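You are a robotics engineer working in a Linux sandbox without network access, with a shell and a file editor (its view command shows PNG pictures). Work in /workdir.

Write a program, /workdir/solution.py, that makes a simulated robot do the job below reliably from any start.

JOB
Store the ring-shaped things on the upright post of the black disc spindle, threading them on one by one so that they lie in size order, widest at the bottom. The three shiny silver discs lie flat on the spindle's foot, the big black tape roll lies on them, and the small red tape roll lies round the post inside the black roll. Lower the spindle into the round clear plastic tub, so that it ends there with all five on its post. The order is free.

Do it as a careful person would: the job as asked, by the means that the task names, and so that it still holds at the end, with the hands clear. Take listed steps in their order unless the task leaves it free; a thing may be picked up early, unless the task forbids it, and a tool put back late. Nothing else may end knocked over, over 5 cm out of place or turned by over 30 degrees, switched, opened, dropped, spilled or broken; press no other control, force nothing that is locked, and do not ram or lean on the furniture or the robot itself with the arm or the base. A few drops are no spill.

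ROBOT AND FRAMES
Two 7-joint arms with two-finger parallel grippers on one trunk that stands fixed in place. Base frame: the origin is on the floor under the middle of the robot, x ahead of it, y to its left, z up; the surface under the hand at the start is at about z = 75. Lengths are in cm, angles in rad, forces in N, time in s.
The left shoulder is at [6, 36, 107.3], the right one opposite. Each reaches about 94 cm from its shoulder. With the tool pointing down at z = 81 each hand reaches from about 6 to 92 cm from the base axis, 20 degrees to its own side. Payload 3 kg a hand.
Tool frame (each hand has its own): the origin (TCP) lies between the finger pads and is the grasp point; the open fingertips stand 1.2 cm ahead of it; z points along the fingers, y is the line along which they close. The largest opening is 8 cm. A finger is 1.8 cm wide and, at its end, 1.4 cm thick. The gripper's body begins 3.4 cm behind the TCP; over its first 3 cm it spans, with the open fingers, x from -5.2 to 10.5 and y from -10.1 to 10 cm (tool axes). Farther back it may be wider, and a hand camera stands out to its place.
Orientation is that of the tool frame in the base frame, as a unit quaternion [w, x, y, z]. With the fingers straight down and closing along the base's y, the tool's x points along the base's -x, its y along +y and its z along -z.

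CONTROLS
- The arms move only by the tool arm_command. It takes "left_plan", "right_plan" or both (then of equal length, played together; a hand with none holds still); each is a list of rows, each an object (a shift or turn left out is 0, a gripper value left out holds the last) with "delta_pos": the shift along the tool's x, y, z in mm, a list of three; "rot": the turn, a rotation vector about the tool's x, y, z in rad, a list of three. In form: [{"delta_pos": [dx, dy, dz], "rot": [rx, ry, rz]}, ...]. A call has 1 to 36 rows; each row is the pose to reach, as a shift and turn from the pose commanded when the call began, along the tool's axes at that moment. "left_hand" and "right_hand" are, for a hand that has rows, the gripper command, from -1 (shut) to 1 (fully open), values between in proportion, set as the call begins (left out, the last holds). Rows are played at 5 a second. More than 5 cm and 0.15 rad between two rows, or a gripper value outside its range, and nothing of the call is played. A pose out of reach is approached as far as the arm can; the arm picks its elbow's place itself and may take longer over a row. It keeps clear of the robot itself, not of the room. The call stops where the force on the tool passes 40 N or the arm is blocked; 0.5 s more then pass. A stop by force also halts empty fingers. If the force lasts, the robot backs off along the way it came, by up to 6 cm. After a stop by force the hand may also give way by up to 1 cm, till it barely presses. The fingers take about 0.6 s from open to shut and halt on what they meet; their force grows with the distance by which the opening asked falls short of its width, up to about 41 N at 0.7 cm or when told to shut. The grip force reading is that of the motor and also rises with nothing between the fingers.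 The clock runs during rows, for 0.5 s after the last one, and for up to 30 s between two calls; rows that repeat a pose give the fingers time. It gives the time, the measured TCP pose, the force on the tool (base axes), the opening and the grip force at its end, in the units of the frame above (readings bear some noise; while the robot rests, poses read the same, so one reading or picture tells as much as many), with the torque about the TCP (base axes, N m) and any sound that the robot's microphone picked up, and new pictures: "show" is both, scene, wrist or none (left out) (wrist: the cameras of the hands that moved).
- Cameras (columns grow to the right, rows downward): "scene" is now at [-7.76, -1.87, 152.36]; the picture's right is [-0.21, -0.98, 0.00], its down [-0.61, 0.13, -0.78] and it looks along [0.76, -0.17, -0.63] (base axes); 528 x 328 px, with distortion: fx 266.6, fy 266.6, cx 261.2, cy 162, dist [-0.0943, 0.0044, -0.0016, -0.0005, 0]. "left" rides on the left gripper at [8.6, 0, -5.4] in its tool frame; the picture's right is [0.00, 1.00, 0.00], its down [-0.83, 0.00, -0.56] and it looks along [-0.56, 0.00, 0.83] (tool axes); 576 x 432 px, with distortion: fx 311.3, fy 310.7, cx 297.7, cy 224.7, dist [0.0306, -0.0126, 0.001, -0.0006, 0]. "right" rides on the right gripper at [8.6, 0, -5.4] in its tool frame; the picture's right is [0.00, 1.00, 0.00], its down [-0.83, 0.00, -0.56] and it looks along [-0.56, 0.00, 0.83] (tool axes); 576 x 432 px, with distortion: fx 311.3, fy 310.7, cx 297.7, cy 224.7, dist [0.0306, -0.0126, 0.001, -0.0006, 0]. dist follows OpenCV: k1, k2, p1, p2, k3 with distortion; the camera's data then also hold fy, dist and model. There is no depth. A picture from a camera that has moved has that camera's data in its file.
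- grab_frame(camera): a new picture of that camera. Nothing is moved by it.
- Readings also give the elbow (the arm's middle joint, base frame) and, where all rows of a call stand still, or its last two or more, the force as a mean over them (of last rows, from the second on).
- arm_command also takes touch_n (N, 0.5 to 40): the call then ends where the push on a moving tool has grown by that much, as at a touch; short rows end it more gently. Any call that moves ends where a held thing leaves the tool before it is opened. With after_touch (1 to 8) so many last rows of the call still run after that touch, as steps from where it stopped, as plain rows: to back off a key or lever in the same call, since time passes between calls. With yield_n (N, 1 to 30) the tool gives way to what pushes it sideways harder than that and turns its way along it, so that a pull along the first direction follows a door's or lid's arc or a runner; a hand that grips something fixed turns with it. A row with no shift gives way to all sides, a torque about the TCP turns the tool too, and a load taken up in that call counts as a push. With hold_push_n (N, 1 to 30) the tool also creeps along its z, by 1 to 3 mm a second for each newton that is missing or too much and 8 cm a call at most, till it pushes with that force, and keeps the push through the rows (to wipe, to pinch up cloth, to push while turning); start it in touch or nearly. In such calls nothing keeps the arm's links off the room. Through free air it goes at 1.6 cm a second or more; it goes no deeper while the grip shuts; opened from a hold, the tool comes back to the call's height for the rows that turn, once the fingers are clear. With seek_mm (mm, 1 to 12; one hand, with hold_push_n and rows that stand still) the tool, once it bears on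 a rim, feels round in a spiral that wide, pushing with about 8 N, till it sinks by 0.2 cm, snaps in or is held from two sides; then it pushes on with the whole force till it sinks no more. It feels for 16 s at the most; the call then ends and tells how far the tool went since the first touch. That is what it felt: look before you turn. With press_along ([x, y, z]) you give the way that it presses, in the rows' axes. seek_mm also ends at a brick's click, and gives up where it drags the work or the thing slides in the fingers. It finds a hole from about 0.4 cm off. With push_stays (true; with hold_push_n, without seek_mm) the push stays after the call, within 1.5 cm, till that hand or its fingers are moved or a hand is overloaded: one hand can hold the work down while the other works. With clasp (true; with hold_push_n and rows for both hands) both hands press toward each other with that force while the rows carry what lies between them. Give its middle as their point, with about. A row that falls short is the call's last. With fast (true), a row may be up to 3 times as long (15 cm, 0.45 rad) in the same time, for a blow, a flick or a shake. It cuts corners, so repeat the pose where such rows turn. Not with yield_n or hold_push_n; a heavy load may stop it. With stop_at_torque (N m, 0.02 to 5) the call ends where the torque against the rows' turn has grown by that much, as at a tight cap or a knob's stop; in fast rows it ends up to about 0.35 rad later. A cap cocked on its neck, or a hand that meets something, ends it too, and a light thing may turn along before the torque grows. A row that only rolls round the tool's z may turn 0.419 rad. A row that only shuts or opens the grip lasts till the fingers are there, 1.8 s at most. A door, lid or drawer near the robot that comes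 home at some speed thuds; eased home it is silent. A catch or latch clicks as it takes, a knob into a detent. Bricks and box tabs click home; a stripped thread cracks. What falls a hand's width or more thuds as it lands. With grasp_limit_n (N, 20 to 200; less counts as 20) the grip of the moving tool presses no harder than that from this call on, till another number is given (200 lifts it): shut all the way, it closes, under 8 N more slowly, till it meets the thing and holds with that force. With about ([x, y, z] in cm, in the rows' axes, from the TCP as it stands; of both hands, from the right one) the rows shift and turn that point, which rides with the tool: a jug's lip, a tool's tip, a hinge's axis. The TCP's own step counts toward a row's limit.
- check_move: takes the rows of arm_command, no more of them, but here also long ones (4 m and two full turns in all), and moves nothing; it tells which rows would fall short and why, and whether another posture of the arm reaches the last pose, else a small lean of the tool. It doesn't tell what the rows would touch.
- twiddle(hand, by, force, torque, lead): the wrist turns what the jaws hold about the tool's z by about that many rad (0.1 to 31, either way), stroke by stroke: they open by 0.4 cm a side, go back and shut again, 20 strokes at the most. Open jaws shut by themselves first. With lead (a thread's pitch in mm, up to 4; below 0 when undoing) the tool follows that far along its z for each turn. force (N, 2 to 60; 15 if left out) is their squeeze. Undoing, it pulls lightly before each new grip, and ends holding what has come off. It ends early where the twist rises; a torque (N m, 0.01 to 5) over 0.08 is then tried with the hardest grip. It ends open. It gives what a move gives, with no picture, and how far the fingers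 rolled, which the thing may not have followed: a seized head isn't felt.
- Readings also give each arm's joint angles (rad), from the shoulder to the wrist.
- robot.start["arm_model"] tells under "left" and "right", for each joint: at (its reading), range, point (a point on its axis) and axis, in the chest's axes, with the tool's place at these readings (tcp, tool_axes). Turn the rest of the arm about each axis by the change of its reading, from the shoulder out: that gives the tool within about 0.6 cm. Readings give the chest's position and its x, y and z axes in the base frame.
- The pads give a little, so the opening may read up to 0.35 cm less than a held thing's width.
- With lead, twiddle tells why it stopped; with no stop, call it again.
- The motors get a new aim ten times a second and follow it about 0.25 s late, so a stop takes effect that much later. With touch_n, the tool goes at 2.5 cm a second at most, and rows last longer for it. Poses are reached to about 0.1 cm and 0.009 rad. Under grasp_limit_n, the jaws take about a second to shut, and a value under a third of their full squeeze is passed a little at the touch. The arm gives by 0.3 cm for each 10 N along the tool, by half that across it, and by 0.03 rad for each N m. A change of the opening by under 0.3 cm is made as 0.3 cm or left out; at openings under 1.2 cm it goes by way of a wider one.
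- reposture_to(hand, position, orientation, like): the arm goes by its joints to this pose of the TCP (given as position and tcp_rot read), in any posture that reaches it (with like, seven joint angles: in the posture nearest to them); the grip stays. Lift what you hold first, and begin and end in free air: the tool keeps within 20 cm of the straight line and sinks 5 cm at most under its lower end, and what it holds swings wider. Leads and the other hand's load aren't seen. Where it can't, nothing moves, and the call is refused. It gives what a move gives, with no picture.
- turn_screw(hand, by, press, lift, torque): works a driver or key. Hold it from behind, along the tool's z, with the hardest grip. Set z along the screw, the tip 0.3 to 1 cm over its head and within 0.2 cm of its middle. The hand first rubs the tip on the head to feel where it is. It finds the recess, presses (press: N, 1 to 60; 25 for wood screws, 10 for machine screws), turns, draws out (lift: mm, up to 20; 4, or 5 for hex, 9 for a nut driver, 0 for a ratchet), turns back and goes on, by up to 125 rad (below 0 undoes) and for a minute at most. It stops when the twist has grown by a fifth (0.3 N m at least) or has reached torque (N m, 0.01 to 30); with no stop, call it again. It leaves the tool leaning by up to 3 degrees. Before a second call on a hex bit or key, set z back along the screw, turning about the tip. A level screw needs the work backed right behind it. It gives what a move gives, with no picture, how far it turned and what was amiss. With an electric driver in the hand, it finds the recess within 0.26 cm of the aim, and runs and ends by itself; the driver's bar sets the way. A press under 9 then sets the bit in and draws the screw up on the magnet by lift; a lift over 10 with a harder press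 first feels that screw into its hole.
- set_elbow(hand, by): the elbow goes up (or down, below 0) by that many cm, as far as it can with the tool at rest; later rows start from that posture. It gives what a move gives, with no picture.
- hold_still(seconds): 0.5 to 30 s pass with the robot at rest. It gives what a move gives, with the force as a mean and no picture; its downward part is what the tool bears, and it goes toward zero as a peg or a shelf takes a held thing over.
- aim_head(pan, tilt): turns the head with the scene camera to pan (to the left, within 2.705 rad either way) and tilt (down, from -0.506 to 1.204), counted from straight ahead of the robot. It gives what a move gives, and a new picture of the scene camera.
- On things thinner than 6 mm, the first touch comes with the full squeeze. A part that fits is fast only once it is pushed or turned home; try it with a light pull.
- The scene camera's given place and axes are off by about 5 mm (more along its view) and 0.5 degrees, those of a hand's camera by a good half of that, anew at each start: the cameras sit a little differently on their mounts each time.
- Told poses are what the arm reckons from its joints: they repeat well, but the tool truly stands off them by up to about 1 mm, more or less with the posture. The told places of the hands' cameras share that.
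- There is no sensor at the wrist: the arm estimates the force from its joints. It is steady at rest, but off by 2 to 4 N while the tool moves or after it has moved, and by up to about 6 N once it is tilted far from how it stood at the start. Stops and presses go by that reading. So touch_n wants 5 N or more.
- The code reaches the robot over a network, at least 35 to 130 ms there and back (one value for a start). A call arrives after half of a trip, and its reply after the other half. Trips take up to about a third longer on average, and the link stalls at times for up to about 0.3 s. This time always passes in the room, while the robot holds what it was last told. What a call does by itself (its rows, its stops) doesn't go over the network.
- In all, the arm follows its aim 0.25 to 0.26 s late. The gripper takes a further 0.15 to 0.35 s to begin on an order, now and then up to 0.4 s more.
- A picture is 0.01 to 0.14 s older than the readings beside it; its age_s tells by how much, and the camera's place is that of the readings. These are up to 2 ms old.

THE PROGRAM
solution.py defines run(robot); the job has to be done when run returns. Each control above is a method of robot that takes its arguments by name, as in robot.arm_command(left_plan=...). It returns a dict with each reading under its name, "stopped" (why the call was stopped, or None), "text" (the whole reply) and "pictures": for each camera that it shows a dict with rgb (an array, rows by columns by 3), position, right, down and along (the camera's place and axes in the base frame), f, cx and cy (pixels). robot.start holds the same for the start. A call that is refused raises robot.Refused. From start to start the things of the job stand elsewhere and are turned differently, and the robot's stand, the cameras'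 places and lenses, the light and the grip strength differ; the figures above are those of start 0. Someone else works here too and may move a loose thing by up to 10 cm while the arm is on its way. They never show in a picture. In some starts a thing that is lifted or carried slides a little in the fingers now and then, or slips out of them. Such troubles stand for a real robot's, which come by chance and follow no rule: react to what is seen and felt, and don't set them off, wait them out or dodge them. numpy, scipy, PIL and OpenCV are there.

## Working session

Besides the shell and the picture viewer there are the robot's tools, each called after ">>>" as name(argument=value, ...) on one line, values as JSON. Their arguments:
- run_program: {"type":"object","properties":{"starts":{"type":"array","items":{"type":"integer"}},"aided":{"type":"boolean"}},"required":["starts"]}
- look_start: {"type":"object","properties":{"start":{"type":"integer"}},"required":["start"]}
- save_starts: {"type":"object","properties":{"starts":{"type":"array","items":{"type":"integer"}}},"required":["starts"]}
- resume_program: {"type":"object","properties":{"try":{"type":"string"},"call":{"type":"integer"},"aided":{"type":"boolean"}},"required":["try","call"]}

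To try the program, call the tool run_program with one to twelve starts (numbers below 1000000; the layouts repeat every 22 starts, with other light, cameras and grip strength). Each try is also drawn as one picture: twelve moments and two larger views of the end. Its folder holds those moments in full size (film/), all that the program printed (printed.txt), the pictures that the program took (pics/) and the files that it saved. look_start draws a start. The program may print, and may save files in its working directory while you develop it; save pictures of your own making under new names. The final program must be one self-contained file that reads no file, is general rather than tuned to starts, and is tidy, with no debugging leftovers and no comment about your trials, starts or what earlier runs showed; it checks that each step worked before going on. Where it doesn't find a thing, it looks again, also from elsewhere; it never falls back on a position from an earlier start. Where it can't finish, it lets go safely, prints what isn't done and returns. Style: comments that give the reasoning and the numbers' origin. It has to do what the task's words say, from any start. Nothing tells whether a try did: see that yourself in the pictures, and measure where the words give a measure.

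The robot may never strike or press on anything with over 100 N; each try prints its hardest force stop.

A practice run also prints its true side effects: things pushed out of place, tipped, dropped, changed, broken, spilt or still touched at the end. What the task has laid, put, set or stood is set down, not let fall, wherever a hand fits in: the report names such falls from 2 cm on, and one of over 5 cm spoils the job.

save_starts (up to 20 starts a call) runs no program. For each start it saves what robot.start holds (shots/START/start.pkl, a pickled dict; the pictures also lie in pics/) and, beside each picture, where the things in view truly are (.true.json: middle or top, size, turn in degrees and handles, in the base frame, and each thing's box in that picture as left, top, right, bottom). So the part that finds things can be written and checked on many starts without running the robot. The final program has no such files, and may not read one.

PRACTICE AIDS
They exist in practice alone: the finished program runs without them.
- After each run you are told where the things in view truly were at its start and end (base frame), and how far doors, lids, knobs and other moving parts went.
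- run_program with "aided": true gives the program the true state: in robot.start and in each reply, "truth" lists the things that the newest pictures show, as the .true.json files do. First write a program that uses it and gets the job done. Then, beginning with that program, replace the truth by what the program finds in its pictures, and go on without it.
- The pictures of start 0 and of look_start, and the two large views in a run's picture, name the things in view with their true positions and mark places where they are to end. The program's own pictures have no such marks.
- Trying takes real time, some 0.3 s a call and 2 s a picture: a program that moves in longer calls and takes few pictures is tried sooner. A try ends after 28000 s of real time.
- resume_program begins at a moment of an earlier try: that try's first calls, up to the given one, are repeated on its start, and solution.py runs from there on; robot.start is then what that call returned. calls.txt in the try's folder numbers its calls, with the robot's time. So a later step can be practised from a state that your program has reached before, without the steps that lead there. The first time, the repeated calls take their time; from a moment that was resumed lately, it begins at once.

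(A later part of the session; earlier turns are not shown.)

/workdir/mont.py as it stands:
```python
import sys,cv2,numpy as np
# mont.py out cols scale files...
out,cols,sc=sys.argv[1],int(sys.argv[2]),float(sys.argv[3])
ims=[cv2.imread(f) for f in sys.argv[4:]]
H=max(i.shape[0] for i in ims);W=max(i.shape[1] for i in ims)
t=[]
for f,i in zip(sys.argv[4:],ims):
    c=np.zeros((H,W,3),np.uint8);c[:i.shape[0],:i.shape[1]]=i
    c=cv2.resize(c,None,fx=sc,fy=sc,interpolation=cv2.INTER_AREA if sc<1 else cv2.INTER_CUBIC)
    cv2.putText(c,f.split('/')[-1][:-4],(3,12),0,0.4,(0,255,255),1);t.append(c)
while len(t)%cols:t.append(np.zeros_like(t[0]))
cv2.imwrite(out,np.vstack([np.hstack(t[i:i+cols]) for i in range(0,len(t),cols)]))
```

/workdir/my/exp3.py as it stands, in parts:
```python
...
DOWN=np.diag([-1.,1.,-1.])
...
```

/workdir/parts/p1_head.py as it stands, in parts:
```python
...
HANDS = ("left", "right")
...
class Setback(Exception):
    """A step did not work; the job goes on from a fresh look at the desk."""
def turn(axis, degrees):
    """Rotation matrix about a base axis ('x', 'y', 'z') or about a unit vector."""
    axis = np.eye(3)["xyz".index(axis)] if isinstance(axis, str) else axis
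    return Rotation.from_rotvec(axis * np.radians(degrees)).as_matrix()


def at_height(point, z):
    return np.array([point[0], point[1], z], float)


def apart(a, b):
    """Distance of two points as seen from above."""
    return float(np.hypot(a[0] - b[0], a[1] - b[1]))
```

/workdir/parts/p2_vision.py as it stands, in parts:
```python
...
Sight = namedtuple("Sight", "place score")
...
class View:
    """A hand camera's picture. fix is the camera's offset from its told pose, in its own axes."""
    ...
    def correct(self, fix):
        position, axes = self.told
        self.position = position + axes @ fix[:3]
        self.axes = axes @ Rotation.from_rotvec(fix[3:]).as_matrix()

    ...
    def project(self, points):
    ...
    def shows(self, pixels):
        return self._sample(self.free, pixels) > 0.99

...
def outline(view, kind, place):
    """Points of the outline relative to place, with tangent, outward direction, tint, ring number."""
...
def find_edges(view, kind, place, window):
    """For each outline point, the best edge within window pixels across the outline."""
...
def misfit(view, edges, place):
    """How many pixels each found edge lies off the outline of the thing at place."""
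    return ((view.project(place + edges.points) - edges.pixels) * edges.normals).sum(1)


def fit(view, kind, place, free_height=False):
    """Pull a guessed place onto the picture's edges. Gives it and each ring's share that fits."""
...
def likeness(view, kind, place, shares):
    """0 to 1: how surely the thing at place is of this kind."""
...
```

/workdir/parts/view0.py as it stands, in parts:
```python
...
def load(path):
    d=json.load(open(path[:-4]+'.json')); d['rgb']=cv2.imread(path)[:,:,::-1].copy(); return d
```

```bash
cd /workdir && cat > parts/p3_arm.py <<'E'

# --------------------------------------------------------------------------------------------
# Moving. A pose is the TCP's position with the tool's axes as the columns of a matrix.
# --------------------------------------------------------------------------------------------

Pose = namedtuple("Pose", "position axes")
FREE_Z = 98.0  # a change of posture may sink 5 cm and swing the hand; the post reaches z = 86
REST_JOINTS = np.array([0.0, -0.2, 0.0, 2.3, 0.0, 1.1, 0.0])  # elbow up, fingers down
JOINT_MARGIN = 0.15  # rad that a planned posture keeps from the joints' limits


def attitude(yaw, lean):
    """Tool axes: fingers down, leant away from the camera's side by lean, then turned by yaw."""
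    return turn("z", yaw) @ turn("y", lean) @ DOWN


def viewpoint(target, distance, axes):
    """The pose in which the hand's camera looks at target from that distance."""
    return Pose(target - axes @ (CAMERA_PLACE + distance * CAMERA_AXES[:, 2]), axes)


def above(pose):
    return Pose(at_height(pose.position, max(pose.position[2], FREE_Z)), pose.axes)


def between(start, end, step, twist=0.12):
    """Poses from start (left out) to end, at most step cm and twist rad apart."""
    shift, spin = end.position - start.position, Rotation.from_matrix(start.axes.T @ end.axes).as_rotvec()
    count = int(max(np.linalg.norm(shift) / step, np.linalg.norm(spin) / twist)) + 1
    return [Pose(start.position + share * shift, start.axes @ Rotation.from_rotvec(share * spin).as_matrix())
            for share in np.arange(1, count + 1) / count]


def polyline(poses, step, twist=0.12):
    return [pose for start, end in zip(poses, poses[1:]) for pose in between(start, end, step, twist)]


class Linkage:
    """An arm's joints, to choose postures from which a whole movement stays within their range."""

    def __init__(self, start, hand):
        model = start["arm_model"][hand]
        axes, origin = np.array(start["chest axes"]), np.array(start["chest position"])
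        self.zero, (self.low, self.high) = np.array(model["at"]), np.array(model["range"]).T
        self.points, self.axes = np.array(model["point"]) @ axes + origin, np.array(model["axis"]) @ axes
        self.tool = Pose(np.array(model["tcp"]) @ axes + origin, (np.array(model["tool_axes"]) @ axes).T)

    def forward(self, joints):
        """The tool's pose and how it changes with each joint (30 cm weigh as much as 1 rad)."""
        rotation, shift, points, axes = np.eye(3), np.zeros(3), [], []
        turns = Rotation.from_rotvec(self.axes * (joints - self.zero)[:, None]).as_matrix()
        for point, axis, joint_turn in zip(self.points, self.axes, turns):
            points.append(rotation @ point + shift)
            axes.append(rotation @ axis)
            shift, rotation = shift + rotation @ (point - joint_turn @ point), rotation @ joint_turn
        position = rotation @ self.tool.position + shift
        slopes = np.hstack([np.cross(axes, position - points) / 30, axes]).T
        return Pose(position, rotation @ self.tool.axes), slopes

    def solve(self, pose, joints):
        """Joint angles near the given ones for a pose, and their margin (below 0: out of reach)."""
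        for rounds_left in range(50, 0, -1):
            reached, slopes = self.forward(joints)
            error = np.r_[(pose.position - reached.position) / 30,
                          Rotation.from_matrix(pose.axes @ reached.axes.T).as_rotvec()]
            inverse = slopes.T @ np.linalg.inv(slopes @ slopes.T + 1e-3 * np.eye(6))
            change = inverse @ error
            if rounds_left > 8:  # the spare joint eases those that are near a limit
                strain = (2 * joints - self.low - self.high) / (self.high - self.low)
                change -= (np.eye(7) - inverse @ slopes) @ (0.6 * strain ** 5)
            joints = np.clip(joints + change * min(1, 0.3 / (np.abs(change).max() + 1e-9)), self.low, self.high)
        margin = min((joints - self.low).min(), (self.high - joints).min())
        return joints, margin if np.linalg.norm(error) < 0.01 else -1.0

    def posture(self, poses):
        """Joint angles above the first pose from which rows reach all the poses, or None."""
        best, best_margin = None, JOINT_MARGIN
        for roll in (-2.6, -0.8, 1.0):  # the wrist may wind either way
            first, least = self.solve(above(poses[0]), np.r_[REST_JOINTS[:6], roll])
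            joints = first
            for pose in polyline([above(poses[0]), *poses], 25.0, 0.8):
                if least > best_margin:
                    joints, margin = self.solve(pose, joints)
                    least = min(least, margin)
            if least > best_margin:
                best, best_margin = first, least + 0.05
        return best


class Arm:
    """One hand and its camera. A move that is stopped or falls short raises Setback."""

    def __init__(self, robot, hand):
        self.robot, self.hand, self.side = robot, hand, 1.0 if hand == "left" else -1.0
        self.linkage = Linkage(robot.start, hand)
        self.camera_fix = np.zeros(6)
        self.rest = Pose(np.array([42.0, 42.0 * self.side, 108.0]), DOWN)  # out of the other's way
        self._read(robot.start)

    def _read(self, reply):
        w, x, y, z = reply[f"{self.hand}_tcp_rot"]
        self.position = np.array(reply[f"{self.hand}_position"], float)
        self.axes = Rotation.from_quat([x, y, z, w]).as_matrix()
        self.opening = reply[f"{self.hand}_gripper_width"]

    @property
    def pose(self):
        return Pose(self.position, self.axes)

    def look(self):
        picture = self.robot.grab_frame(camera=self.hand)["pictures"][self.hand]
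        return View(picture, self.camera_fix, self.opening)

    def follow(self, poses, step=3.0, opening=None, touch=None):
        """Go straight from pose to pose, step cm a row. True if a touch of that many N ended it."""
        ahead = polyline([self.pose, *poses], step)
        options = {} if touch is None else {"touch_n": touch}
        if opening is not None:
            options[f"{self.hand}_hand"] = opening / 4 - 1
        for first in range(0, len(ahead), 36):
            rows = [{"delta_pos": (10 * (pose.position - self.position) @ self.axes).tolist(),
                     "rot": Rotation.from_matrix(self.axes.T @ pose.axes).as_rotvec().tolist()}
                    for pose in ahead[first:first + 36]]
            reply = self.robot.arm_command(**{f"{self.hand}_plan": rows}, **options)
            self._read(reply)
            if touch and "as much as was asked" in (reply["stopped"] or ""):
                return True
            if reply["stopped"] or "out of reach" in reply["text"]:
                raise Setback(reply["stopped"] or f"a pose was out of the {self.hand} hand's reach")
        return False

    def move(self, position, axes=None, **how):
        return self.follow([Pose(np.array(position, float), self.axes if axes is None else axes)], **how)

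    def move_to_height(self, z, **how):
        return self.move(at_height(self.position, z), **how)

    def grip(self, opening):
        self.move(self.position, opening=opening)

    def swing(self, pose, joints):
        """Change posture through free air."""
        x, y, z, w = Rotation.from_matrix(pose.axes).as_quat().tolist()
        reply = self.robot.reposture_to(hand=self.hand, position=pose.position.tolist(),
                                        orientation=[w, x, y, z], like=joints.tolist())
        self._read(reply)
        if reply["stopped"]:
            raise Setback(reply["stopped"])

    def rise(self):
        if self.position[2] < FREE_Z - 0.5:
            self.move_to_height(FREE_Z)

    def travel(self, pose, joints=None, opening=None):
        """Up, across above everything on the desk, and down to the pose."""
        joints = self.linkage.posture([pose]) if joints is None else joints
        if joints is None:
            raise Setback(f"no posture of the {self.hand} arm reaches {pose.position.round()}")
        self.rise()
        self.swing(above(pose), joints)
        self.follow([pose], opening=opening)

    def park(self):
        if np.linalg.norm(self.position - self.rest.position) > 2:
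            self.rise()
            self.swing(self.rest, REST_JOINTS)

E
cat > my/t1.py <<'E'
import pickle,time
exec(''.join(open(f'parts/{p}.py').read() for p in ('p1_head','p2_vision','p3_arm')))
np.set_printoptions(precision=2,suppress=True)
st=pickle.load(open('shots/1/start.pkl','rb'))
for h,s in (('left',1),('right',-1)):
    L=Linkage(st,h)
    for (y,dist,yaw,lean) in ((25,42,0,15),(8,33,90*s,34),(38,34,90*s,34),(15,30,-60*s,15),(25,34,150,40),(30,36,-60,34),(20,30,60,20)):
        p=viewpoint(np.array([62,s*y,75.]),dist,attitude(yaw,lean)); t=time.time(); q=L.posture([p])
        print(h,y,dist,yaw,lean,p.position,q,None if q is None else round(L.solve(p,q)[1],2),round(time.time()-t,2))
    # side entry
    S=turn('y',8)@np.column_stack([[0,-s,0],np.cross([1,0,0],[0,-s,0]),[1,0,0]])
    q0,_=L.solve(Pose(np.array([42,42.*s,108]),DOWN),REST_JOINTS)
    for P in ([50,15*s,100],[46,12*s,98],[55,20*s,102],[44,10*s,92]):
      for seed in ([1.45,0.87,-0.21,2.26,-1.83,1.41,-1.55],[-1.45,0.87,0.21,2.26,1.83,1.41,0],[1.45,0.87,-0.21,2.26,-1.83,1.41,1.55]):
        q,m=L.solve(Pose(np.array(P,float),S),np.array(seed))
        path=[L.forward(q0+(q-q0)*t)[0] for t in np.linspace(0,1,20)]
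        low=min(p.position[2]-10*abs(p.axes[2,1]) for p in path)
        print('  side',P,q,round(m,2),'lowest',round(low,1))
E
python my/t1.py
```

```text
left 25 42 0 15 [ 55.1   25.   107.22] [-0.03  0.02  0.24  2.    0.05  1.38  0.19] 1.04 0.22
left 8 33 90 34 [62.   12.   98.71] [ 0.46  0.23 -0.18  2.05  0.84  0.87  1.29] 0.83 0.15
left 38 34 90 34 [62.   41.99 99.71] [-0.02  0.23 -0.26  1.99  0.68  1.21  0.94] 1.05 0.09
left 15 30 -60 15 [60.52 17.56 95.89] [ 0.16  0.3   0.23  1.89 -0.25  1.18 -0.54] 1.13 0.1
left 25 34 150 40 [56.32 28.28 99.16] [ 1.5  -0.79 -1.58  2.54 -1.54  0.29 -2.53] 0.5 0.1
left 30 36 -60 34 [ 63.99  26.55 101.71] [ 0.14  0.44  0.19  1.6  -0.46  1.59 -0.61] 1.29 0.1
left 20 30 60 20 [61.44 19.03 96.06] [ 0.3   0.26 -0.1   1.97  0.41  1.07  1.03] 1.06 0.1
  side [50, 15, 100] [ 0.91 -0.15 -0.28  2.75 -2.39  1.04 -1.96] 0.29 lowest 90.1
  side [50, 15, 100] [-0.78 -1.73  1.81  2.53  2.79  0.23  0.63] 0.0 lowest 90.0
  side [50, 15, 100] [ 1.05 -0.16 -0.42  2.75 -2.4   1.05 -1.98] 0.28 lowest 90.1
  side [46, 12, 98] [ 1.01 -0.11 -0.22  2.79 -2.25  1.14 -1.95] 0.25 lowest 88.1
  side [46, 12, 98] [-0.64 -1.73  1.92  2.53  2.62  0.11  0.89] -1.0 lowest 87.9
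  side [46, 12, 98] [ 1.15 -0.12 -0.37  2.79 -2.25  1.15 -1.96] 0.25 lowest 88.1
  side [55, 20, 102] [ 0.88 -0.16 -0.47  2.68 -2.59  0.92 -1.94] 0.27 lowest 92.1
  side [55, 20, 102] [-0.97 -1.72  1.72  2.53  2.86  0.41  0.44] -1.0 lowest 92.1
  side [55, 20, 102] [ 0.99 -0.18 -0.58  2.68 -2.6   0.93 -1.96] 0.27 lowest 92.1
  side [44, 10, 92] [ 1.3   0.12 -0.38  2.74 -2.17  1.23 -1.79] 0.29 lowest 82.1
  side [44, 10, 92] [-0.95  1.64  1.12  2.85  2.86  1.92 -3.03] 0.0 lowest 78.2
  side [44, 10, 92] [ 1.42  0.12 -0.51  2.74 -2.16  1.21 -1.78] 0.3 lowest 82.1
right 25 42 0 15 [ 55.1  -25.   107.22] [-0.03  0.02  0.24  2.    0.05  1.38  0.19] 1.04 0.11
right 8 33 -90 34 [ 62.   -12.    98.71] [ 0.46  0.23 -0.18  2.05  0.84  0.87  1.29] 0.83 0.1
right 38 34 -90 34 [ 62.   -41.99  99.71] [-0.02  0.23 -0.26  1.99  0.68  1.21  0.94] 1.05 0.09
right 15 30 60 15 [ 60.52 -17.56  95.89] [ 0.16  0.3   0.23  1.89 -0.25  1.18 -0.54] 1.13 0.22
right 25 34 150 40 [ 56.32 -21.72  99.16] [-0.19 -0.07  0.53  2.47 -1.14  0.53 -1.32] 0.57 0.3
right 30 36 -60 34 [ 63.99 -33.45 101.71] [ 0.03  0.36 -0.16  1.73  0.52  1.47  0.75] 1.31 0.08
right 20 30 60 20 [ 61.44 -20.97  96.06] [ 0.14  0.33  0.21  1.84 -0.3   1.27 -0.56] 1.18 0.09
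  side [50, -15, 100] [ 0.91 -0.15 -0.28  2.75 -2.39  1.04 -1.96] 0.29 lowest 90.1
  side [50, -15, 100] [-0.78 -1.73  1.81  2.53  2.78  0.23  0.64] 0.0 lowest 90.0
  side [50, -15, 100] [ 1.05 -0.16 -0.42  2.75 -2.4   1.05 -1.98] 0.28 lowest 90.1
  side [46, -12, 98] [ 1.01 -0.11 -0.22  2.79 -2.25  1.14 -1.95] 0.25 lowest 88.1
  side [46, -12, 98] [-0.64 -1.73  1.92  2.53  2.62  0.11  0.9 ] -1.0 lowest 87.9
  side [46, -12, 98] [ 1.15 -0.12 -0.37  2.79 -2.25  1.15 -1.96] 0.25 lowest 88.1
  side [55, -20, 102] [ 0.88 -0.16 -0.47  2.68 -2.59  0.92 -1.94] 0.27 lowest 92.1
  side [55, -20, 102] [-0.97 -1.72  1.72  2.53  2.86  0.41  0.44] -1.0 lowest 92.1
  side [55, -20, 102] [ 0.99 -0.18 -0.58  2.68 -2.6   0.93 -1.96] 0.27 lowest 92.1
  side [44, -10, 92] [ 1.3   0.12 -0.38  2.74 -2.17  1.23 -1.79] 0.29 lowest 82.1
  side [44, -10, 92] [-0.95  1.64  1.12  2.85  2.86  1.92 -3.03] 0.0 lowest 78.2
  side [44, -10, 92] [ 1.42  0.12 -0.51  2.74 -2.16  1.21 -1.78] 0.3 lowest 82.1
```

```bash
cd /workdir && cat parts/p1_head.py parts/p2_vision.py parts/p3_arm.py > solution.py && cat >> solution.py <<'E'
import pickle
def run(robot):
    arms=[Arm(robot,h) for h in HANDS]
    T={}
    for a in arms: a.park()
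    P=[]
    for a in arms:
        for (y,dist,yaw,lean) in ((8,33,90,34),(25,42,0,15),(15,36,0,-15),(38,36,-60,34),(20,30,-170,40)):
            a.travel(viewpoint(np.array([62,a.side*y,75.]),dist,attitude(yaw*a.side,lean)))
            r=robot.grab_frame(camera=a.hand)
            P.append((a.hand,r['pictures'][a.hand]))
            for t in r['truth']: T[t['name'],tuple(t.get('centre',[0]))]=t
        a.park()
    pickle.dump((P,list(T.values()),[k for k in r]),open('survey.pkl','wb'))
E
```

```text
(no output)
```

>>> run_program(starts=[100,101,102,103,104,105], aided=true)

```text
start 100: the program ran to its end; ended at 46 s after 38 calls; force stops 0; side effects: none; picture: runs/016_start100/film.png
truly, at the start (base frame, cm): blank disc middle [50.6, 22.2, 75.1], turned 161.0 degrees; disc spindle middle [62.5, 5.0, 80.5], turned -90.0 degrees; blank disc middle [49.5, 4.0, 75.1], turned -90.0 degrees; blank disc middle [49.5, -12.0, 75.1], turned -90.0 degrees; duct tape middle [61.9, -9.2, 77.4], turned -174.0 degrees; insulating tape middle [56.1, 36.6, 75.9], turned 151.0 degrees; clear disc tub middle [57.8, -39.5, 78.6], turned -104.0 degrees; wooden piece tray middle [73.2, 13.5, 75.7], turned -86.0 degrees; white rook middle [79.6, 24.6, 77.0], turned -98.0 degrees; spare white queen middle [72.2, 10.5, 76.5], turned -90.0 degrees; white knight middle [79.6, 26.1, 77.0], turned 4.0 degrees; white king middle [79.6, 29.2, 77.3], turned -90.0 degrees; white bishop middle [79.6, 27.7, 77.1], turned -64.0 degrees; white queen middle [79.6, 30.8, 77.2], turned -78.0 degrees; white bishop middle [79.6, 32.3, 77.1], turned -61.0 degrees; white knight middle [79.5, 33.8, 77.0], turned 14.0 degrees
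truly, at the end (base frame, cm): blank disc middle [50.6, 22.2, 75.1], turned 161.0 degrees; disc spindle middle [62.5, 5.0, 80.5], turned -90.0 degrees; blank disc middle [49.5, 4.0, 75.1], turned -90.0 degrees; blank disc middle [49.5, -12.0, 75.1], turned -90.0 degrees; duct tape middle [61.9, -9.2, 77.4], turned -174.0 degrees; insulating tape middle [56.1, 36.6, 75.9], turned 151.0 degrees; clear disc tub middle [57.8, -39.5, 78.6], turned -104.0 degrees; kitchen scale tare button middle [71.9, -37.5, 76.9], slid to -0.0 (shut 0.0, open 0.2)
truly, parts that move: kitchen scale tare button slides from 0 (shut) to 2 (open) mm: -0 at the start, -0 to -0 on the way, -0 at the end; clock reset key slides from 0 (shut) to 2 (open) mm: -0 at the start, -0 to -0 on the way, -0 at the end; clock lever turns from -4 (shut) to 4 (open) degrees: 3.5 at the start, 3.5 to 3.5 on the way, 3.5 at the end; clock plus one minute key slides from 0 (shut) to 2 (open) mm: -0 at the start, -0 to -0 on the way, -0 at the end; clock start and pause key slides from 0 (shut) to 2 (open) mm: -0 at the start, -0 to -0 on the way, -0 at the end; tester clear key slides from 0 (shut) to 2 (open) mm: -0 at the start, -0 to -0 on the way, -0 at the end

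start 101: the program ran to its end; ended at 46 s after 38 calls; force stops 0; side effects: none; picture: runs/016_start101/film.png
truly, at the start (base frame, cm): blank disc middle [61.4, 25.5, 75.1], turned 166.0 degrees; disc spindle middle [72.5, 0.0, 80.5], turned -90.0 degrees; blank disc middle [59.5, -1.0, 75.1], turned -90.0 degrees; blank disc middle [59.5, -17.0, 75.1], turned -90.0 degrees; duct tape middle [72.5, -17.0, 77.4], turned -90.0 degrees; insulating tape middle [75.2, 35.6, 75.9], turned 153.0 degrees; clear disc tub middle [59.3, -36.5, 78.6], turned 11.0 degrees
truly, at the end (base frame, cm): blank disc middle [61.4, 25.5, 75.1], turned 166.0 degrees; disc spindle middle [72.5, 0.0, 80.5], turned -90.0 degrees; blank disc middle [59.5, -1.0, 75.1], turned -90.0 degrees; blank disc middle [59.5, -17.0, 75.1], turned -90.0 degrees; duct tape middle [72.5, -17.0, 77.4], turned -90.0 degrees; insulating tape middle [75.2, 35.6, 75.9], turned 153.0 degrees; clear disc tub middle [59.3, -36.5, 78.6], turned 11.0 degrees
truly, parts that move: clock start and pause key slides from 0 (shut) to 2 (open) mm: -0 at the start, -0 to -0 on the way, -0 at the end; clock plus one minute key slides from 0 (shut) to 2 (open) mm: -0 at the start, -0 to -0 on the way, -0 at the end; clock reset key slides from 0 (shut) to 2 (open) mm: -0 at the start, -0 to -0 on the way, -0 at the end; clock lever turns from -4 (shut) to 4 (open) degrees: 3.5 at the start, 3.5 to 3.5 on the way, 3.5 at the end; kitchen scale tare button slides from 0 (shut) to 2 (open) mm: -0 at the start, -0 to -0 on the way, -0 at the end

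start 102: the program ran to its end; ended at 49 s after 38 calls; force stops 0; side effects: none; picture: runs/016_start102/film.png
truly, at the start (base frame, cm): blank disc middle [54.4, 31.9, 75.1], turned 91.0 degrees; disc spindle middle [67.5, 5.0, 80.5], turned -90.0 degrees; blank disc middle [54.5, 4.0, 75.1], turned -90.0 degrees; blank disc middle [54.5, -12.0, 75.1], turned -90.0 degrees; duct tape middle [67.5, -12.0, 77.4], turned -90.0 degrees; insulating tape middle [66.5, 38.1, 75.9], turned 165.0 degrees; clear disc tub middle [56.0, -31.3, 78.6], turned 82.0 degrees; white king middle [84.6, 29.2, 77.3], turned -90.0 degrees; white queen middle [84.6, 30.8, 77.2], turned -78.0 degrees; white knight middle [84.6, 26.1, 77.0], turned 4.0 degrees; white rook middle [84.6, 24.6, 77.0], turned -98.0 degrees; white bishop middle [84.6, 27.7, 77.1], turned -64.0 degrees; white bishop middle [84.6, 32.3, 77.1], turned -61.0 degrees; white knight middle [84.5, 33.8, 77.0], turned 14.0 degrees; white rook middle [84.6, 35.3, 77.0], turned -61.0 degrees; wooden piece tray middle [78.2, 13.5, 75.7], turned -86.0 degrees
truly, at the end (base frame, cm): blank disc middle [54.4, 31.9, 75.1], turned 91.0 degrees; disc spindle middle [67.5, 5.0, 80.5], turned -90.0 degrees; blank disc middle [54.5, 4.0, 75.1], turned -90.0 degrees; blank disc middle [54.5, -12.0, 75.1], turned -90.0 degrees; duct tape middle [67.5, -12.0, 77.4], turned -90.0 degrees; insulating tape middle [66.5, 38.1, 75.9], turned 165.0 degrees; clear disc tub middle [56.0, -31.3, 78.6], turned 82.0 degrees
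truly, parts that move: clock reset key slides from 0 (shut) to 2 (open) mm: -0 at the start, -0 to -0 on the way, -0 at the end; clock plus one minute key slides from 0 (shut) to 2 (open) mm: -0 at the start, -0 to -0 on the way, -0 at the end; clock start and pause key slides from 0 (shut) to 2 (open) mm: -0 at the start, -0 to -0 on the way, -0 at the end; clock lever turns from -4 (shut) to 4 (open) degrees: 3.5 at the start, 3.5 to 3.5 on the way, 3.5 at the end; kitchen scale tare button slides from 0 (shut) to 2 (open) mm: -0 at the start, -0 to -0 on the way, -0 at the end; tester clear key slides from 0 (shut) to 2 (open) mm: -0 at the start, -0 to -0 on the way, -0 at the end

start 103: the program ran to its end; ended at 47 s after 38 calls; force stops 0; side effects: none; picture: runs/016_start103/film.png
truly, at the start (base frame, cm): blank disc middle [54.3, 32.5, 75.1], turned 78.0 degrees; disc spindle middle [67.5, 10.0, 80.5], turned -90.0 degrees; blank disc middle [54.5, 9.0, 75.1], turned -90.0 degrees; blank disc middle [54.5, -7.0, 75.1], turned -90.0 degrees; duct tape middle [67.5, -7.0, 77.4], turned -90.0 degrees; insulating tape middle [68.2, 29.9, 75.9], turned -165.0 degrees; clear disc tub middle [61.5, -25.6, 78.6], turned -161.0 degrees; clock reset key middle [76.5, -10.0, 76.7], slid to -0.0 (shut 0.0, open 0.2); clock lever middle [80.8, -7.0, 80.0], turned to 3.5 degrees (shut -4.0, open 4.0); clock plus one minute key middle [76.5, -7.6, 76.7], slid to -0.0 (shut 0.0, open 0.2); clock start and pause key middle [76.5, -5.2, 76.7], slid to -0.0 (shut 0.0, open 0.2); chess clock middle [79.5, -7.0, 77.3], turned -90.0 degrees; kitchen scale tare button middle [76.9, -32.5, 76.9], slid to -0.0 (shut 0.0, open 0.2); spare white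 queen middle [77.2, 15.5, 76.5], turned -90.0 degrees; wooden piece tray middle [78.2, 18.5, 75.7], turned -86.0 degrees; spare black queen middle [79.7, 14.7, 76.5], turned -90.0 degrees
truly, at the end (base frame, cm): blank disc middle [54.3, 32.5, 75.1], turned 78.0 degrees; disc spindle middle [67.5, 10.0, 80.5], turned -90.0 degrees; blank disc middle [54.5, 9.0, 75.1], turned -90.0 degrees; blank disc middle [54.5, -7.0, 75.1], turned -90.0 degrees; duct tape middle [67.5, -7.0, 77.4], turned -90.0 degrees; insulating tape middle [68.2, 29.9, 75.9], turned -165.0 degrees; clear disc tub middle [61.5, -25.6, 78.6], turned -161.0 degrees
truly, parts that move: clock reset key slides from 0 (shut) to 2 (open) mm: -0 at the start, -0 to -0 on the way, -0 at the end; clock lever turns from -4 (shut) to 4 (open) degrees: 3.5 at the start, 3.5 to 3.5 on the way, 3.5 at the end; clock plus one minute key slides from 0 (shut) to 2 (open) mm: -0 at the start, -0 to -0 on the way, -0 at the end; clock start and pause key slides from 0 (shut) to 2 (open) mm: -0 at the start, -0 to -0 on the way, -0 at the end; kitchen scale tare button slides from 0 (shut) to 2 (open) mm: -0 at the start, -0 to -0 on the way, -0 at the end

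start 104: the program ran to its end; ended at 45 s after 38 calls; force stops 0; side effects: none; picture: runs/016_start104/film.png
truly, at the start (base frame, cm): blank disc middle [56.4, 24.1, 75.1], turned 176.0 degrees; disc spindle middle [67.5, 5.0, 80.5], turned -90.0 degrees; blank disc middle [54.5, 4.0, 75.1], turned -90.0 degrees; blank disc middle [52.8, -9.6, 75.1], turned -1.0 degrees; duct tape middle [67.5, -12.0, 77.4], turned -90.0 degrees; insulating tape middle [71.1, 27.2, 75.9], turned -19.0 degrees; clear disc tub middle [54.8, -35.7, 78.6], turned 151.0 degrees; kitchen scale tare button middle [76.9, -37.5, 76.9], slid to -0.0 (shut 0.0, open 0.2); clock reset key middle [76.5, -15.0, 76.7], slid to -0.0 (shut 0.0, open 0.2); clock lever middle [80.8, -12.0, 80.0], turned to 3.5 degrees (shut -4.0, open 4.0); clock plus one minute key middle [76.5, -12.6, 76.7], slid to -0.0 (shut 0.0, open 0.2); clock start and pause key middle [76.5, -10.2, 76.7], slid to -0.0 (shut 0.0, open 0.2); chess clock middle [79.5, -12.0, 77.3], turned -90.0 degrees
truly, at the end (base frame, cm): blank disc middle [56.4, 24.1, 75.1], turned 176.0 degrees; disc spindle middle [67.5, 5.0, 80.5], turned -90.0 degrees; blank disc middle [54.5, 4.0, 75.1], turned -90.0 degrees; blank disc middle [52.8, -9.6, 75.1], turned -1.0 degrees; duct tape middle [67.5, -12.0, 77.4], turned -90.0 degrees; insulating tape middle [71.1, 27.2, 75.9], turned -19.0 degrees; clear disc tub middle [54.8, -35.7, 78.6], turned 151.0 degrees
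truly, parts that move: kitchen scale tare button slides from 0 (shut) to 2 (open) mm: -0 at the start, -0 to -0 on the way, -0 at the end; clock reset key slides from 0 (shut) to 2 (open) mm: -0 at the start, -0 to -0 on the way, -0 at the end; clock lever turns from -4 (shut) to 4 (open) degrees: 3.5 at the start, 3.5 to 3.5 on the way, 3.5 at the end; clock plus one minute key slides from 0 (shut) to 2 (open) mm: -0 at the start, -0 to -0 on the way, -0 at the end; clock start and pause key slides from 0 (shut) to 2 (open) mm: -0 at the start, -0 to -0 on the way, -0 at the end; tester clear key slides from 0 (shut) to 2 (open) mm: -0 at the start, -0 to -0 on the way, -0 at the end

start 105: the program ran to its end; ended at 45 s after 38 calls; force stops 0; side effects: none; picture: runs/016_start105/film.png
truly, at the start (base frame, cm): blank disc middle [59.9, 31.7, 75.1], turned 126.0 degrees; disc spindle middle [72.5, 5.0, 80.5], turned -90.0 degrees; blank disc middle [59.5, 4.0, 75.1], turned -90.0 degrees; blank disc middle [59.5, -12.0, 75.1], turned -90.0 degrees; duct tape middle [72.5, -12.0, 77.4], turned -90.0 degrees; insulating tape middle [78.2, 29.6, 75.9], turned -171.0 degrees; clear disc tub middle [69.4, -32.7, 78.6], turned 92.0 degrees; clock reset key middle [81.5, -15.0, 76.7], slid to -0.0 (shut 0.0, open 0.2); clock plus one minute key middle [81.5, -12.6, 76.7], slid to -0.0 (shut 0.0, open 0.2); clock lever middle [85.8, -12.0, 80.0], turned to 3.5 degrees (shut -4.0, open 4.0); kitchen scale tare button middle [81.9, -37.5, 76.9], slid to -0.0 (shut 0.0, open 0.2); clock start and pause key middle [81.5, -10.2, 76.7], slid to -0.0 (shut 0.0, open 0.2)
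truly, at the end (base frame, cm): blank disc middle [59.9, 31.7, 75.1], turned 126.0 degrees; disc spindle middle [72.5, 5.0, 80.5], turned -90.0 degrees; blank disc middle [59.5, 4.0, 75.1], turned -90.0 degrees; blank disc middle [59.5, -12.0, 75.1], turned -90.0 degrees; duct tape middle [72.5, -12.0, 77.4], turned -90.0 degrees; insulating tape middle [78.2, 29.6, 75.9], turned -171.0 degrees; clear disc tub middle [69.4, -32.7, 78.6], turned 92.0 degrees
truly, parts that move: clock reset key slides from 0 (shut) to 2 (open) mm: -0 at the start, -0 to -0 on the way, -0 at the end; clock plus one minute key slides from 0 (shut) to 2 (open) mm: -0 at the start, -0 to -0 on the way, -0 at the end; clock lever turns from -4 (shut) to 4 (open) degrees: 3.5 at the start, 3.5 to 3.5 on the way, 3.5 at the end; kitchen scale tare button slides from 0 (shut) to 2 (open) mm: -0 at the start, -0 to -0 on the way, -0 at the end; clock start and pause key slides from 0 (shut) to 2 (open) mm: -0 at the start, -0 to -0 on the way, -0 at the end
```

```bash
cd /workdir; python mont.py my/a.png 4 0.66 runs/016_start101/pics/*.png runs/016_start103/pics/02[36]*.png;  python -c "
import pickle
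print(pickle.load(open('runs/016_start101/survey.pkl','rb'))[2])"
```

```text
['stopped', 'text', 'taken', 'truth', 'pictures'][ WARN:0@0.175] global loadsave.cpp:275 findDecoder imread_('runs/016_start103/pics/02[36]*.png'): can't open/read file: check file path/integrity
Traceback (most recent call last):
  File "/workdir/mont.py", line 5, in <module>
    H=max(i.shape[0] for i in ims);W=max(i.shape[1] for i in ims)
  File "/workdir/mont.py", line 5, in <genexpr>
    H=max(i.shape[0] for i in ims);W=max(i.shape[1] for i in ims)
          ^^^^^^^
AttributeError: 'NoneType' object has no attribute 'shape'
```

View /workdir/my/a.png

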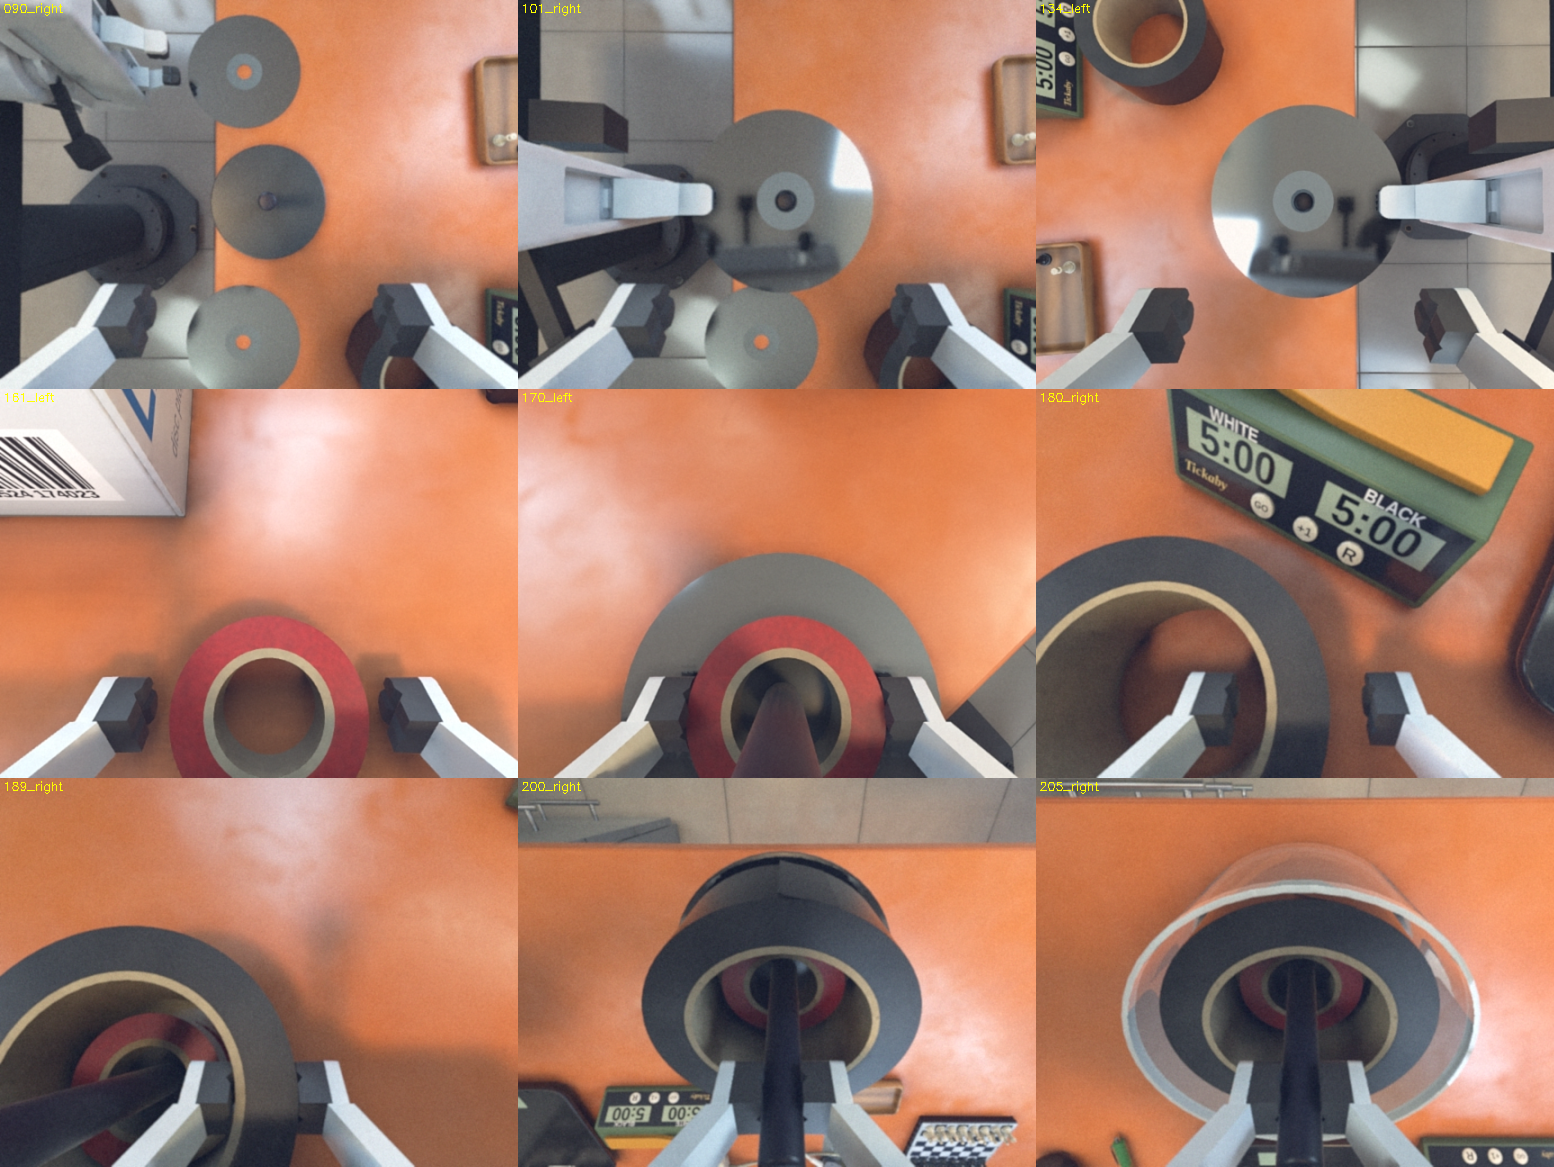

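```bash
cd /workdir && python mont.py my/a.png 4 0.6 runs/016_start101/pics/*.png
```

```text
(no output)
```

View /workdir/my/a.png

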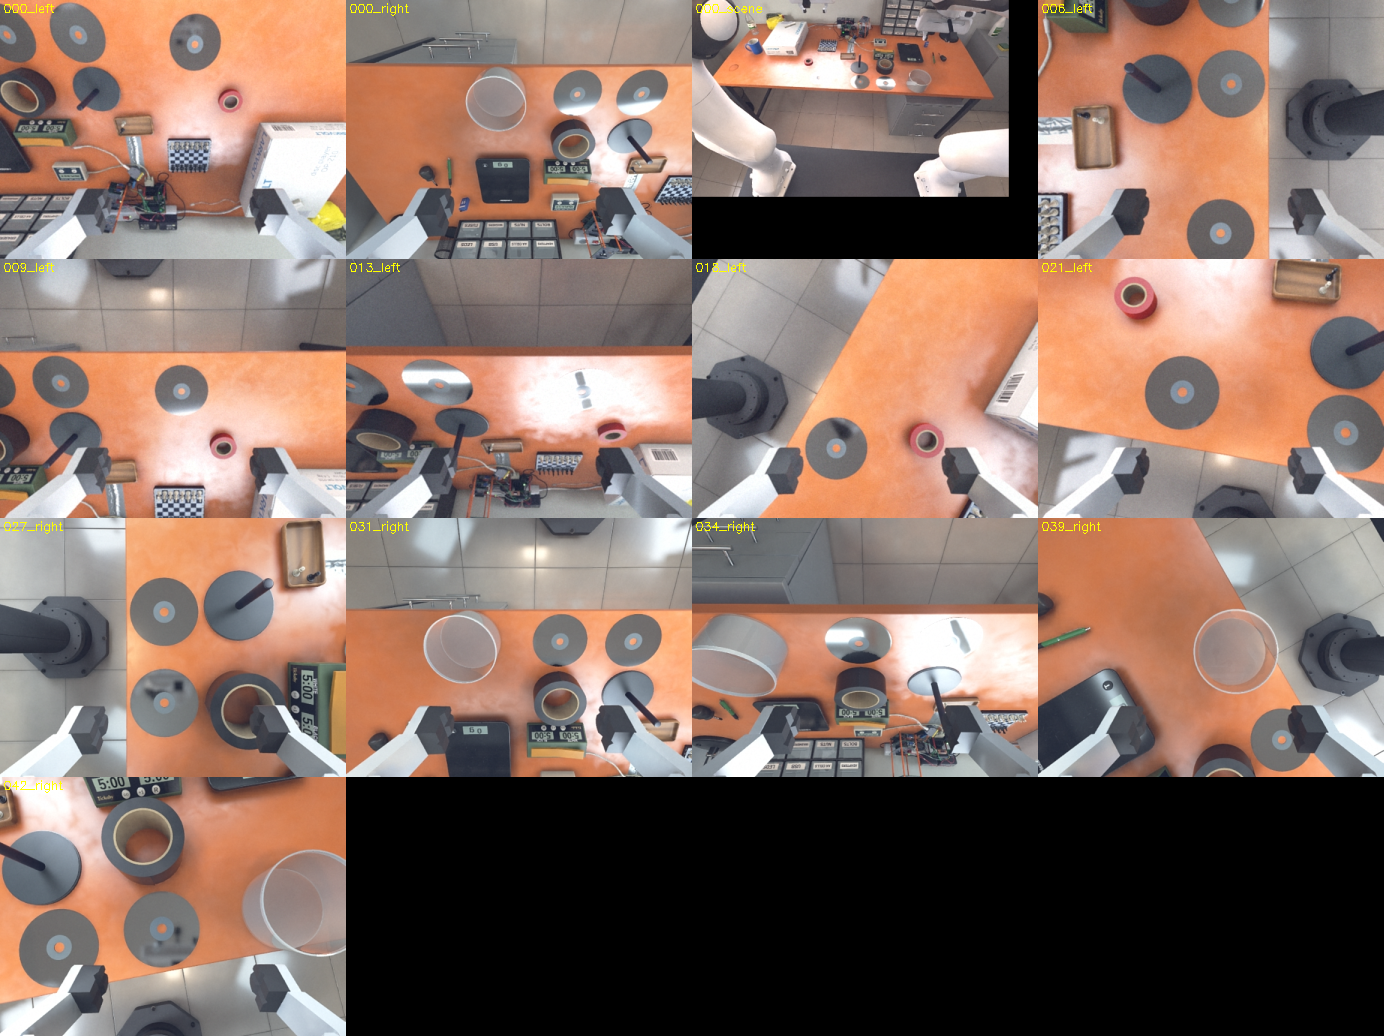

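```bash
cd /workdir; cat > parts/p2b_survey.py <<'E'

def in_view(view, kind, place):
    return view.shows(view.project(place + outline(view, kind, place)[0])).mean() > 0.6


def calibrate(views, things):
    """Each hand's camera offset, such that all pictures agree on where the things stand.

    views are (hand, View) and things (kind, place). Seen from several sides, a thing's place
    can be told from the camera's offset, which turns with the hand. Corrects the views in place.
    """
    expected = np.tile([0.3] * 3 + [0.006] * 3, 2)  # the stated size of the offsets, cm and rad

    def apply(unknowns):
        for hand, view in views:
            view.correct(unknowns[:12].reshape(2, 6)[HANDS.index(hand)])
        return [at_height(xy, place[2]) for xy, (_, place) in zip(unknowns[12:].reshape(-1, 2), things)]

    def errors(unknowns):
        places = apply(unknowns)
        misfits = [misfit(view, edges, places[n])[edges.found] for view, n, edges in sightings]
        return np.concatenate([unknowns[:12] / expected, *misfits])

    unknowns = np.concatenate([np.zeros(12), *[place[:2] for _, place in things]])
    for _ in range(2):  # the second round takes the edges from the corrected views
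        sightings = []
        for n, ((kind, _), guess) in enumerate(zip(things, apply(unknowns))):
            for _, view in views:
                sight = check(view, kind, guess)
                if sight.score > SURE:
                    sightings.append((view, n, find_edges(view, kind, sight.place, 2.0)))
        unknowns = least_squares(errors, unknowns, loss="soft_l1", f_scale=0.5, x_scale="jac").x
    apply(unknowns)
    return unknowns[:12].reshape(2, 6)
E
cat >> parts/p2_vision.py <<'E'
SURE=0.6
def check(view, kind, guess, free_height=False):
    place, shares = fit(view, kind, guess, free_height)
    return Sight(place, likeness(view, kind, place, shares))
E
cat > my/lib.py <<'E'
import pickle,time,glob,json,sys
exec(''.join(open(f).read() for f in sorted(glob.glob('/workdir/parts/p[0-9]*.py'))))
np.set_printoptions(precision=2,suppress=True,linewidth=170)
NM={'disc':'blank disc','spindle':'disc spindle','red':'insulating tape','black':'duct tape','tub':'clear disc tub'}
MN={v:k for k,v in NM.items()}
def load(path):
    d=json.load(open(path[:-4]+'.json')); d['rgb']=cv2.imread(path)[:,:,::-1].copy(); return d
def surv(f,skip=(2,7)):
    P,T,_=pickle.load(open(f,'rb'))
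    views=[(h,View(p,np.zeros(6),8)) for i,(h,p) in enumerate(P) if i not in skip]
    return views,[(MN[t['name']],at_height(t['centre'],75)) for t in T if t['name'] in MN]
E
cat > my/t2.py <<'E'
exec(open('my/lib.py').read())
prof={k:[] for k in NM}
for f in sorted(glob.glob('runs/016*/survey.pkl')):
    views,things=surv(f); t=time.time()
    fx=calibrate(views,[t for t in things if t[0]!='tub'])
    print(f,round(time.time()-t,1),(fx*[1,1,1,57,57,57]).ravel())
    for k,p in things:
        S=[check(v,k,p) for h,v in views if in_view(v,k,p)]
        E=np.array([s.place-p for s in S])[:,:2]
        print('  ',k,E.mean(0),E.std(0),np.array([s.score for s in S]))
    pickle.dump(fx,open(f.replace('survey','fix'),'wb'))
E
python my/t2.py
```

```text
runs/016_start100/survey.pkl 1.9 [ 0.18 -0.05  1.17  0.13 -0.13 -0.44  0.12 -0.13 -0.01  0.23  0.19 -0.02]
   disc [-0.11  0.12] [0.04 0.03] [0.84 1.   0.99 0.87]
   spindle [-0.08  0.12] [0.04 0.07] [1.   0.98 0.95 0.9  0.93]
   disc [-0.12  0.08] [0.   0.02] [0.93 1.   0.98 0.98]
   disc [-0.09  0.02] [0.02 0.01] [0.84 0.82 0.93 0.73]
   black [-0.04  0.05] [0.01 0.03] [0.99 0.99 0.97 0.95]
   red [-0.13  0.16] [0.03 0.04] [0.99 0.98 0.99]
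   tub [-0.05  0.02] [0.03 0.02] [0.48 0.44 0.62]
runs/016_start101/survey.pkl 1.7 [ 0.04  0.05 -0.46  0.12 -0.22  0.26 -0.12  0.15 -0.04 -0.15  0.41  0.03]
   disc [0.01 0.06] [0.01 0.03] [1.   0.97 1.   1.  ]
   spindle [-0.05  0.04] [0.01 0.03] [0.87 0.98 0.95 0.99 0.98 0.96]
   disc [-0.02  0.02] [0.01 0.01] [1. 1. 1. 1. 1. 1.]
   disc [ 0.03 -0.02] [0.02 0.01] [1. 1. 1. 1.]
   black [0.07 0.02] [0.01 0.01] [0.96 0.93 0.93]
   red [0.04 0.05] [0.03 0.01] [1.   0.94 1.  ]
   tub [0.08 0.01] [0.02 0.03] [0.54 0.54 0.64]
runs/016_start102/survey.pkl 2.2 [ 0.39  0.14 -0.44 -0.24  0.18  0.31  0.04 -0.14  0.38 -0.06 -0.16 -0.01]
   disc [-0.06 -0.1 ] [0.01 0.02] [1.   0.99 1.  ]
   spindle [-0.15 -0.05] [0.02 0.02] [0.91 0.97 0.93 0.91 0.95]
   disc [-0.1 -0. ] [0.01 0.04] [0.91 1.   1.   1.   0.45]
   disc [-0.1  0. ] [0.01 0.02] [1.   1.   1.   0.97]
   black [-0.09  0.02] [0.01 0.  ] [0.96 0.94 0.94]
   red [-0.06 -0.14] [0.01 0.03] [1.   1.   0.99]
   tub [-0.07  0.05] [0.05 0.01] [0.74 0.56 0.6 ]
runs/016_start103/survey.pkl 2.5 [-0.04 -0.06 -0.36  0.6   0.31  0.13 -0.21  0.05  0.71 -0.32  0.   -0.68]
   disc [ 0.05 -0.1 ] [0.01 0.02] [1.   0.85 1.  ]
   spindle [ 0.04 -0.07] [0.01 0.03] [0.81 0.98 0.99 0.94]
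   disc [ 0.09 -0.08] [0.01 0.01] [0.79 1.   1.   0.94]
   disc [ 0.1  -0.07] [0.01 0.02] [0.97 1.   0.85 1.  ]
   black [ 0.09 -0.04] [0.01 0.03] [0.99 0.92 0.99 0.99 0.97]
   red [ 0.04 -0.08] [0.01 0.01] [0.99 1.   0.98]
   tub [ 0.1  -0.02] [0.04 0.05] [0.53 0.65 0.52]
runs/016_start104/survey.pkl 1.9 [ 0.36  0.41 -0.09 -0.02 -0.27  0.25  0.12 -0.09  0.2   0.2  -0.13  0.19]
   disc [ 0.03 -0.01] [0.01 0.03] [1.   1.   1.   0.98]
   spindle [-0.07 -0.06] [0.04 0.03] [0.78 0.98 0.95 0.93 0.99]
   disc [-0.07 -0.03] [0.06 0.04] [0.76 1.   1.   1.   0.46]
   disc [-0.1  -0.05] [0.04 0.04] [0.97 0.94 0.78 1.   0.93]
   black [-0.07 -0.09] [0.02 0.05] [0.96 0.95 0.97]
   red [ 0.09 -0.05] [0.03 0.03] [1. 1. 1. 1.]
   tub [-0.12 -0.01] [0.05 0.13] [0.58 0.57]
runs/016_start105/survey.pkl 2.1 [ 0.06 -0.   -0.47  0.09 -0.17 -0.08 -0.01  0.37 -0.37  0.1  -0.09 -0.1 ]
   disc [-0.1 -0. ] [0.02 0.03] [0.94 1.   1.  ]
   spindle [-0.13  0.05] [0.01 0.01] [0.92 0.93 0.91 0.97]
   disc [-0.09  0.03] [0.02 0.03] [0.98 1.   1.   1.   1.   1.  ]
   disc [-0.06  0.04] [0.02 0.01] [1.   0.95 1.   1.   1.  ]
   black [-0.06  0.08] [0.03 0.01] [0.92 0.94 0.94 0.93]
   red [-0.13  0.02] [0.06 0.02] [0.88 0.99 1.  ]
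   tub [0.02 0.17] [0.04 0.04] [0.61 0.54 0.5 ]
```

```bash
cd /workdir && cat > my/t3.py <<'E'
exec(open('my/lib.py').read())
ims=[]
for f in sorted(glob.glob('runs/016*/survey.pkl'))[1:4:2]:
    views,things=surv(f); fx=pickle.load(open(f.replace('survey','fix'),'rb'))
    for h,v in views: v.correct(fx[HANDS.index(h)])
    k,p=[t for t in things if t[0]=='tub'][0]
    for h,v in views:
        if in_view(v,k,p):
            pl,sh=fit(v,k,p); e=find_edges(v,k,pl,2.0); px=v.project(pl+e.points); c=(px.max(0)+px.min(0))/2; s=420/(np.ptp(px,axis=0).max()+14)
            M=np.array([[s,0,210-s*c[0]],[0,s,210-s*c[1]]]); im=cv2.warpAffine(v.image[:,:,::-1],M,(420,420),flags=cv2.INTER_CUBIC).clip(0,255).astype(np.uint8).copy()
            for q in px[::3]: cv2.circle(im,tuple(((q-c)*s+210).round().astype(int).tolist()),1,(255,0,0),-1)
            m=misfit(v,e,pl); print(np.round(sh,2),[(e.found[e.ring==n].mean().round(2),np.percentile(m[e.found&(e.ring==n)],[10,50,90])) for n in (0,1)])
            ims.append(im)
cv2.imwrite('my/a.png',np.vstack([np.hstack(ims[:3]),np.hstack(ims[3:6])]))
E
python my/t3.py
```

```text
[0.57 0.44] [(np.float64(1.0), array([-1.53, -0.76, -0.02])), (np.float64(0.72), array([-2.01, -0.65, -0.12]))]
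[0.55 0.5 ] [(np.float64(1.0), array([-1.54, -0.89, -0.13])), (np.float64(0.95), array([-1.78, -0.97, -0.32]))]
[0.71 0.36] [(np.float64(0.61), array([-1.47, -0.25,  0.37])), (np.float64(0.52), array([-1.84, -0.  ,  1.07]))]
[0.55 0.43] [(np.float64(1.0), array([-1.41, -0.84, -0.  ])), (np.float64(0.66), array([-1.62, -0.65,  0.02]))]
[0.78 0.13] [(np.float64(0.78), array([-1.32, -0.38,  0.05])), (np.float64(0.85), array([-2.07, -1.37, -0.6 ]))]
[0.61 0.19] [(np.float64(1.0), array([-1.49, -0.77, -0.07])), (np.float64(0.51), array([-1.93, -1.15, -0.25]))]
```

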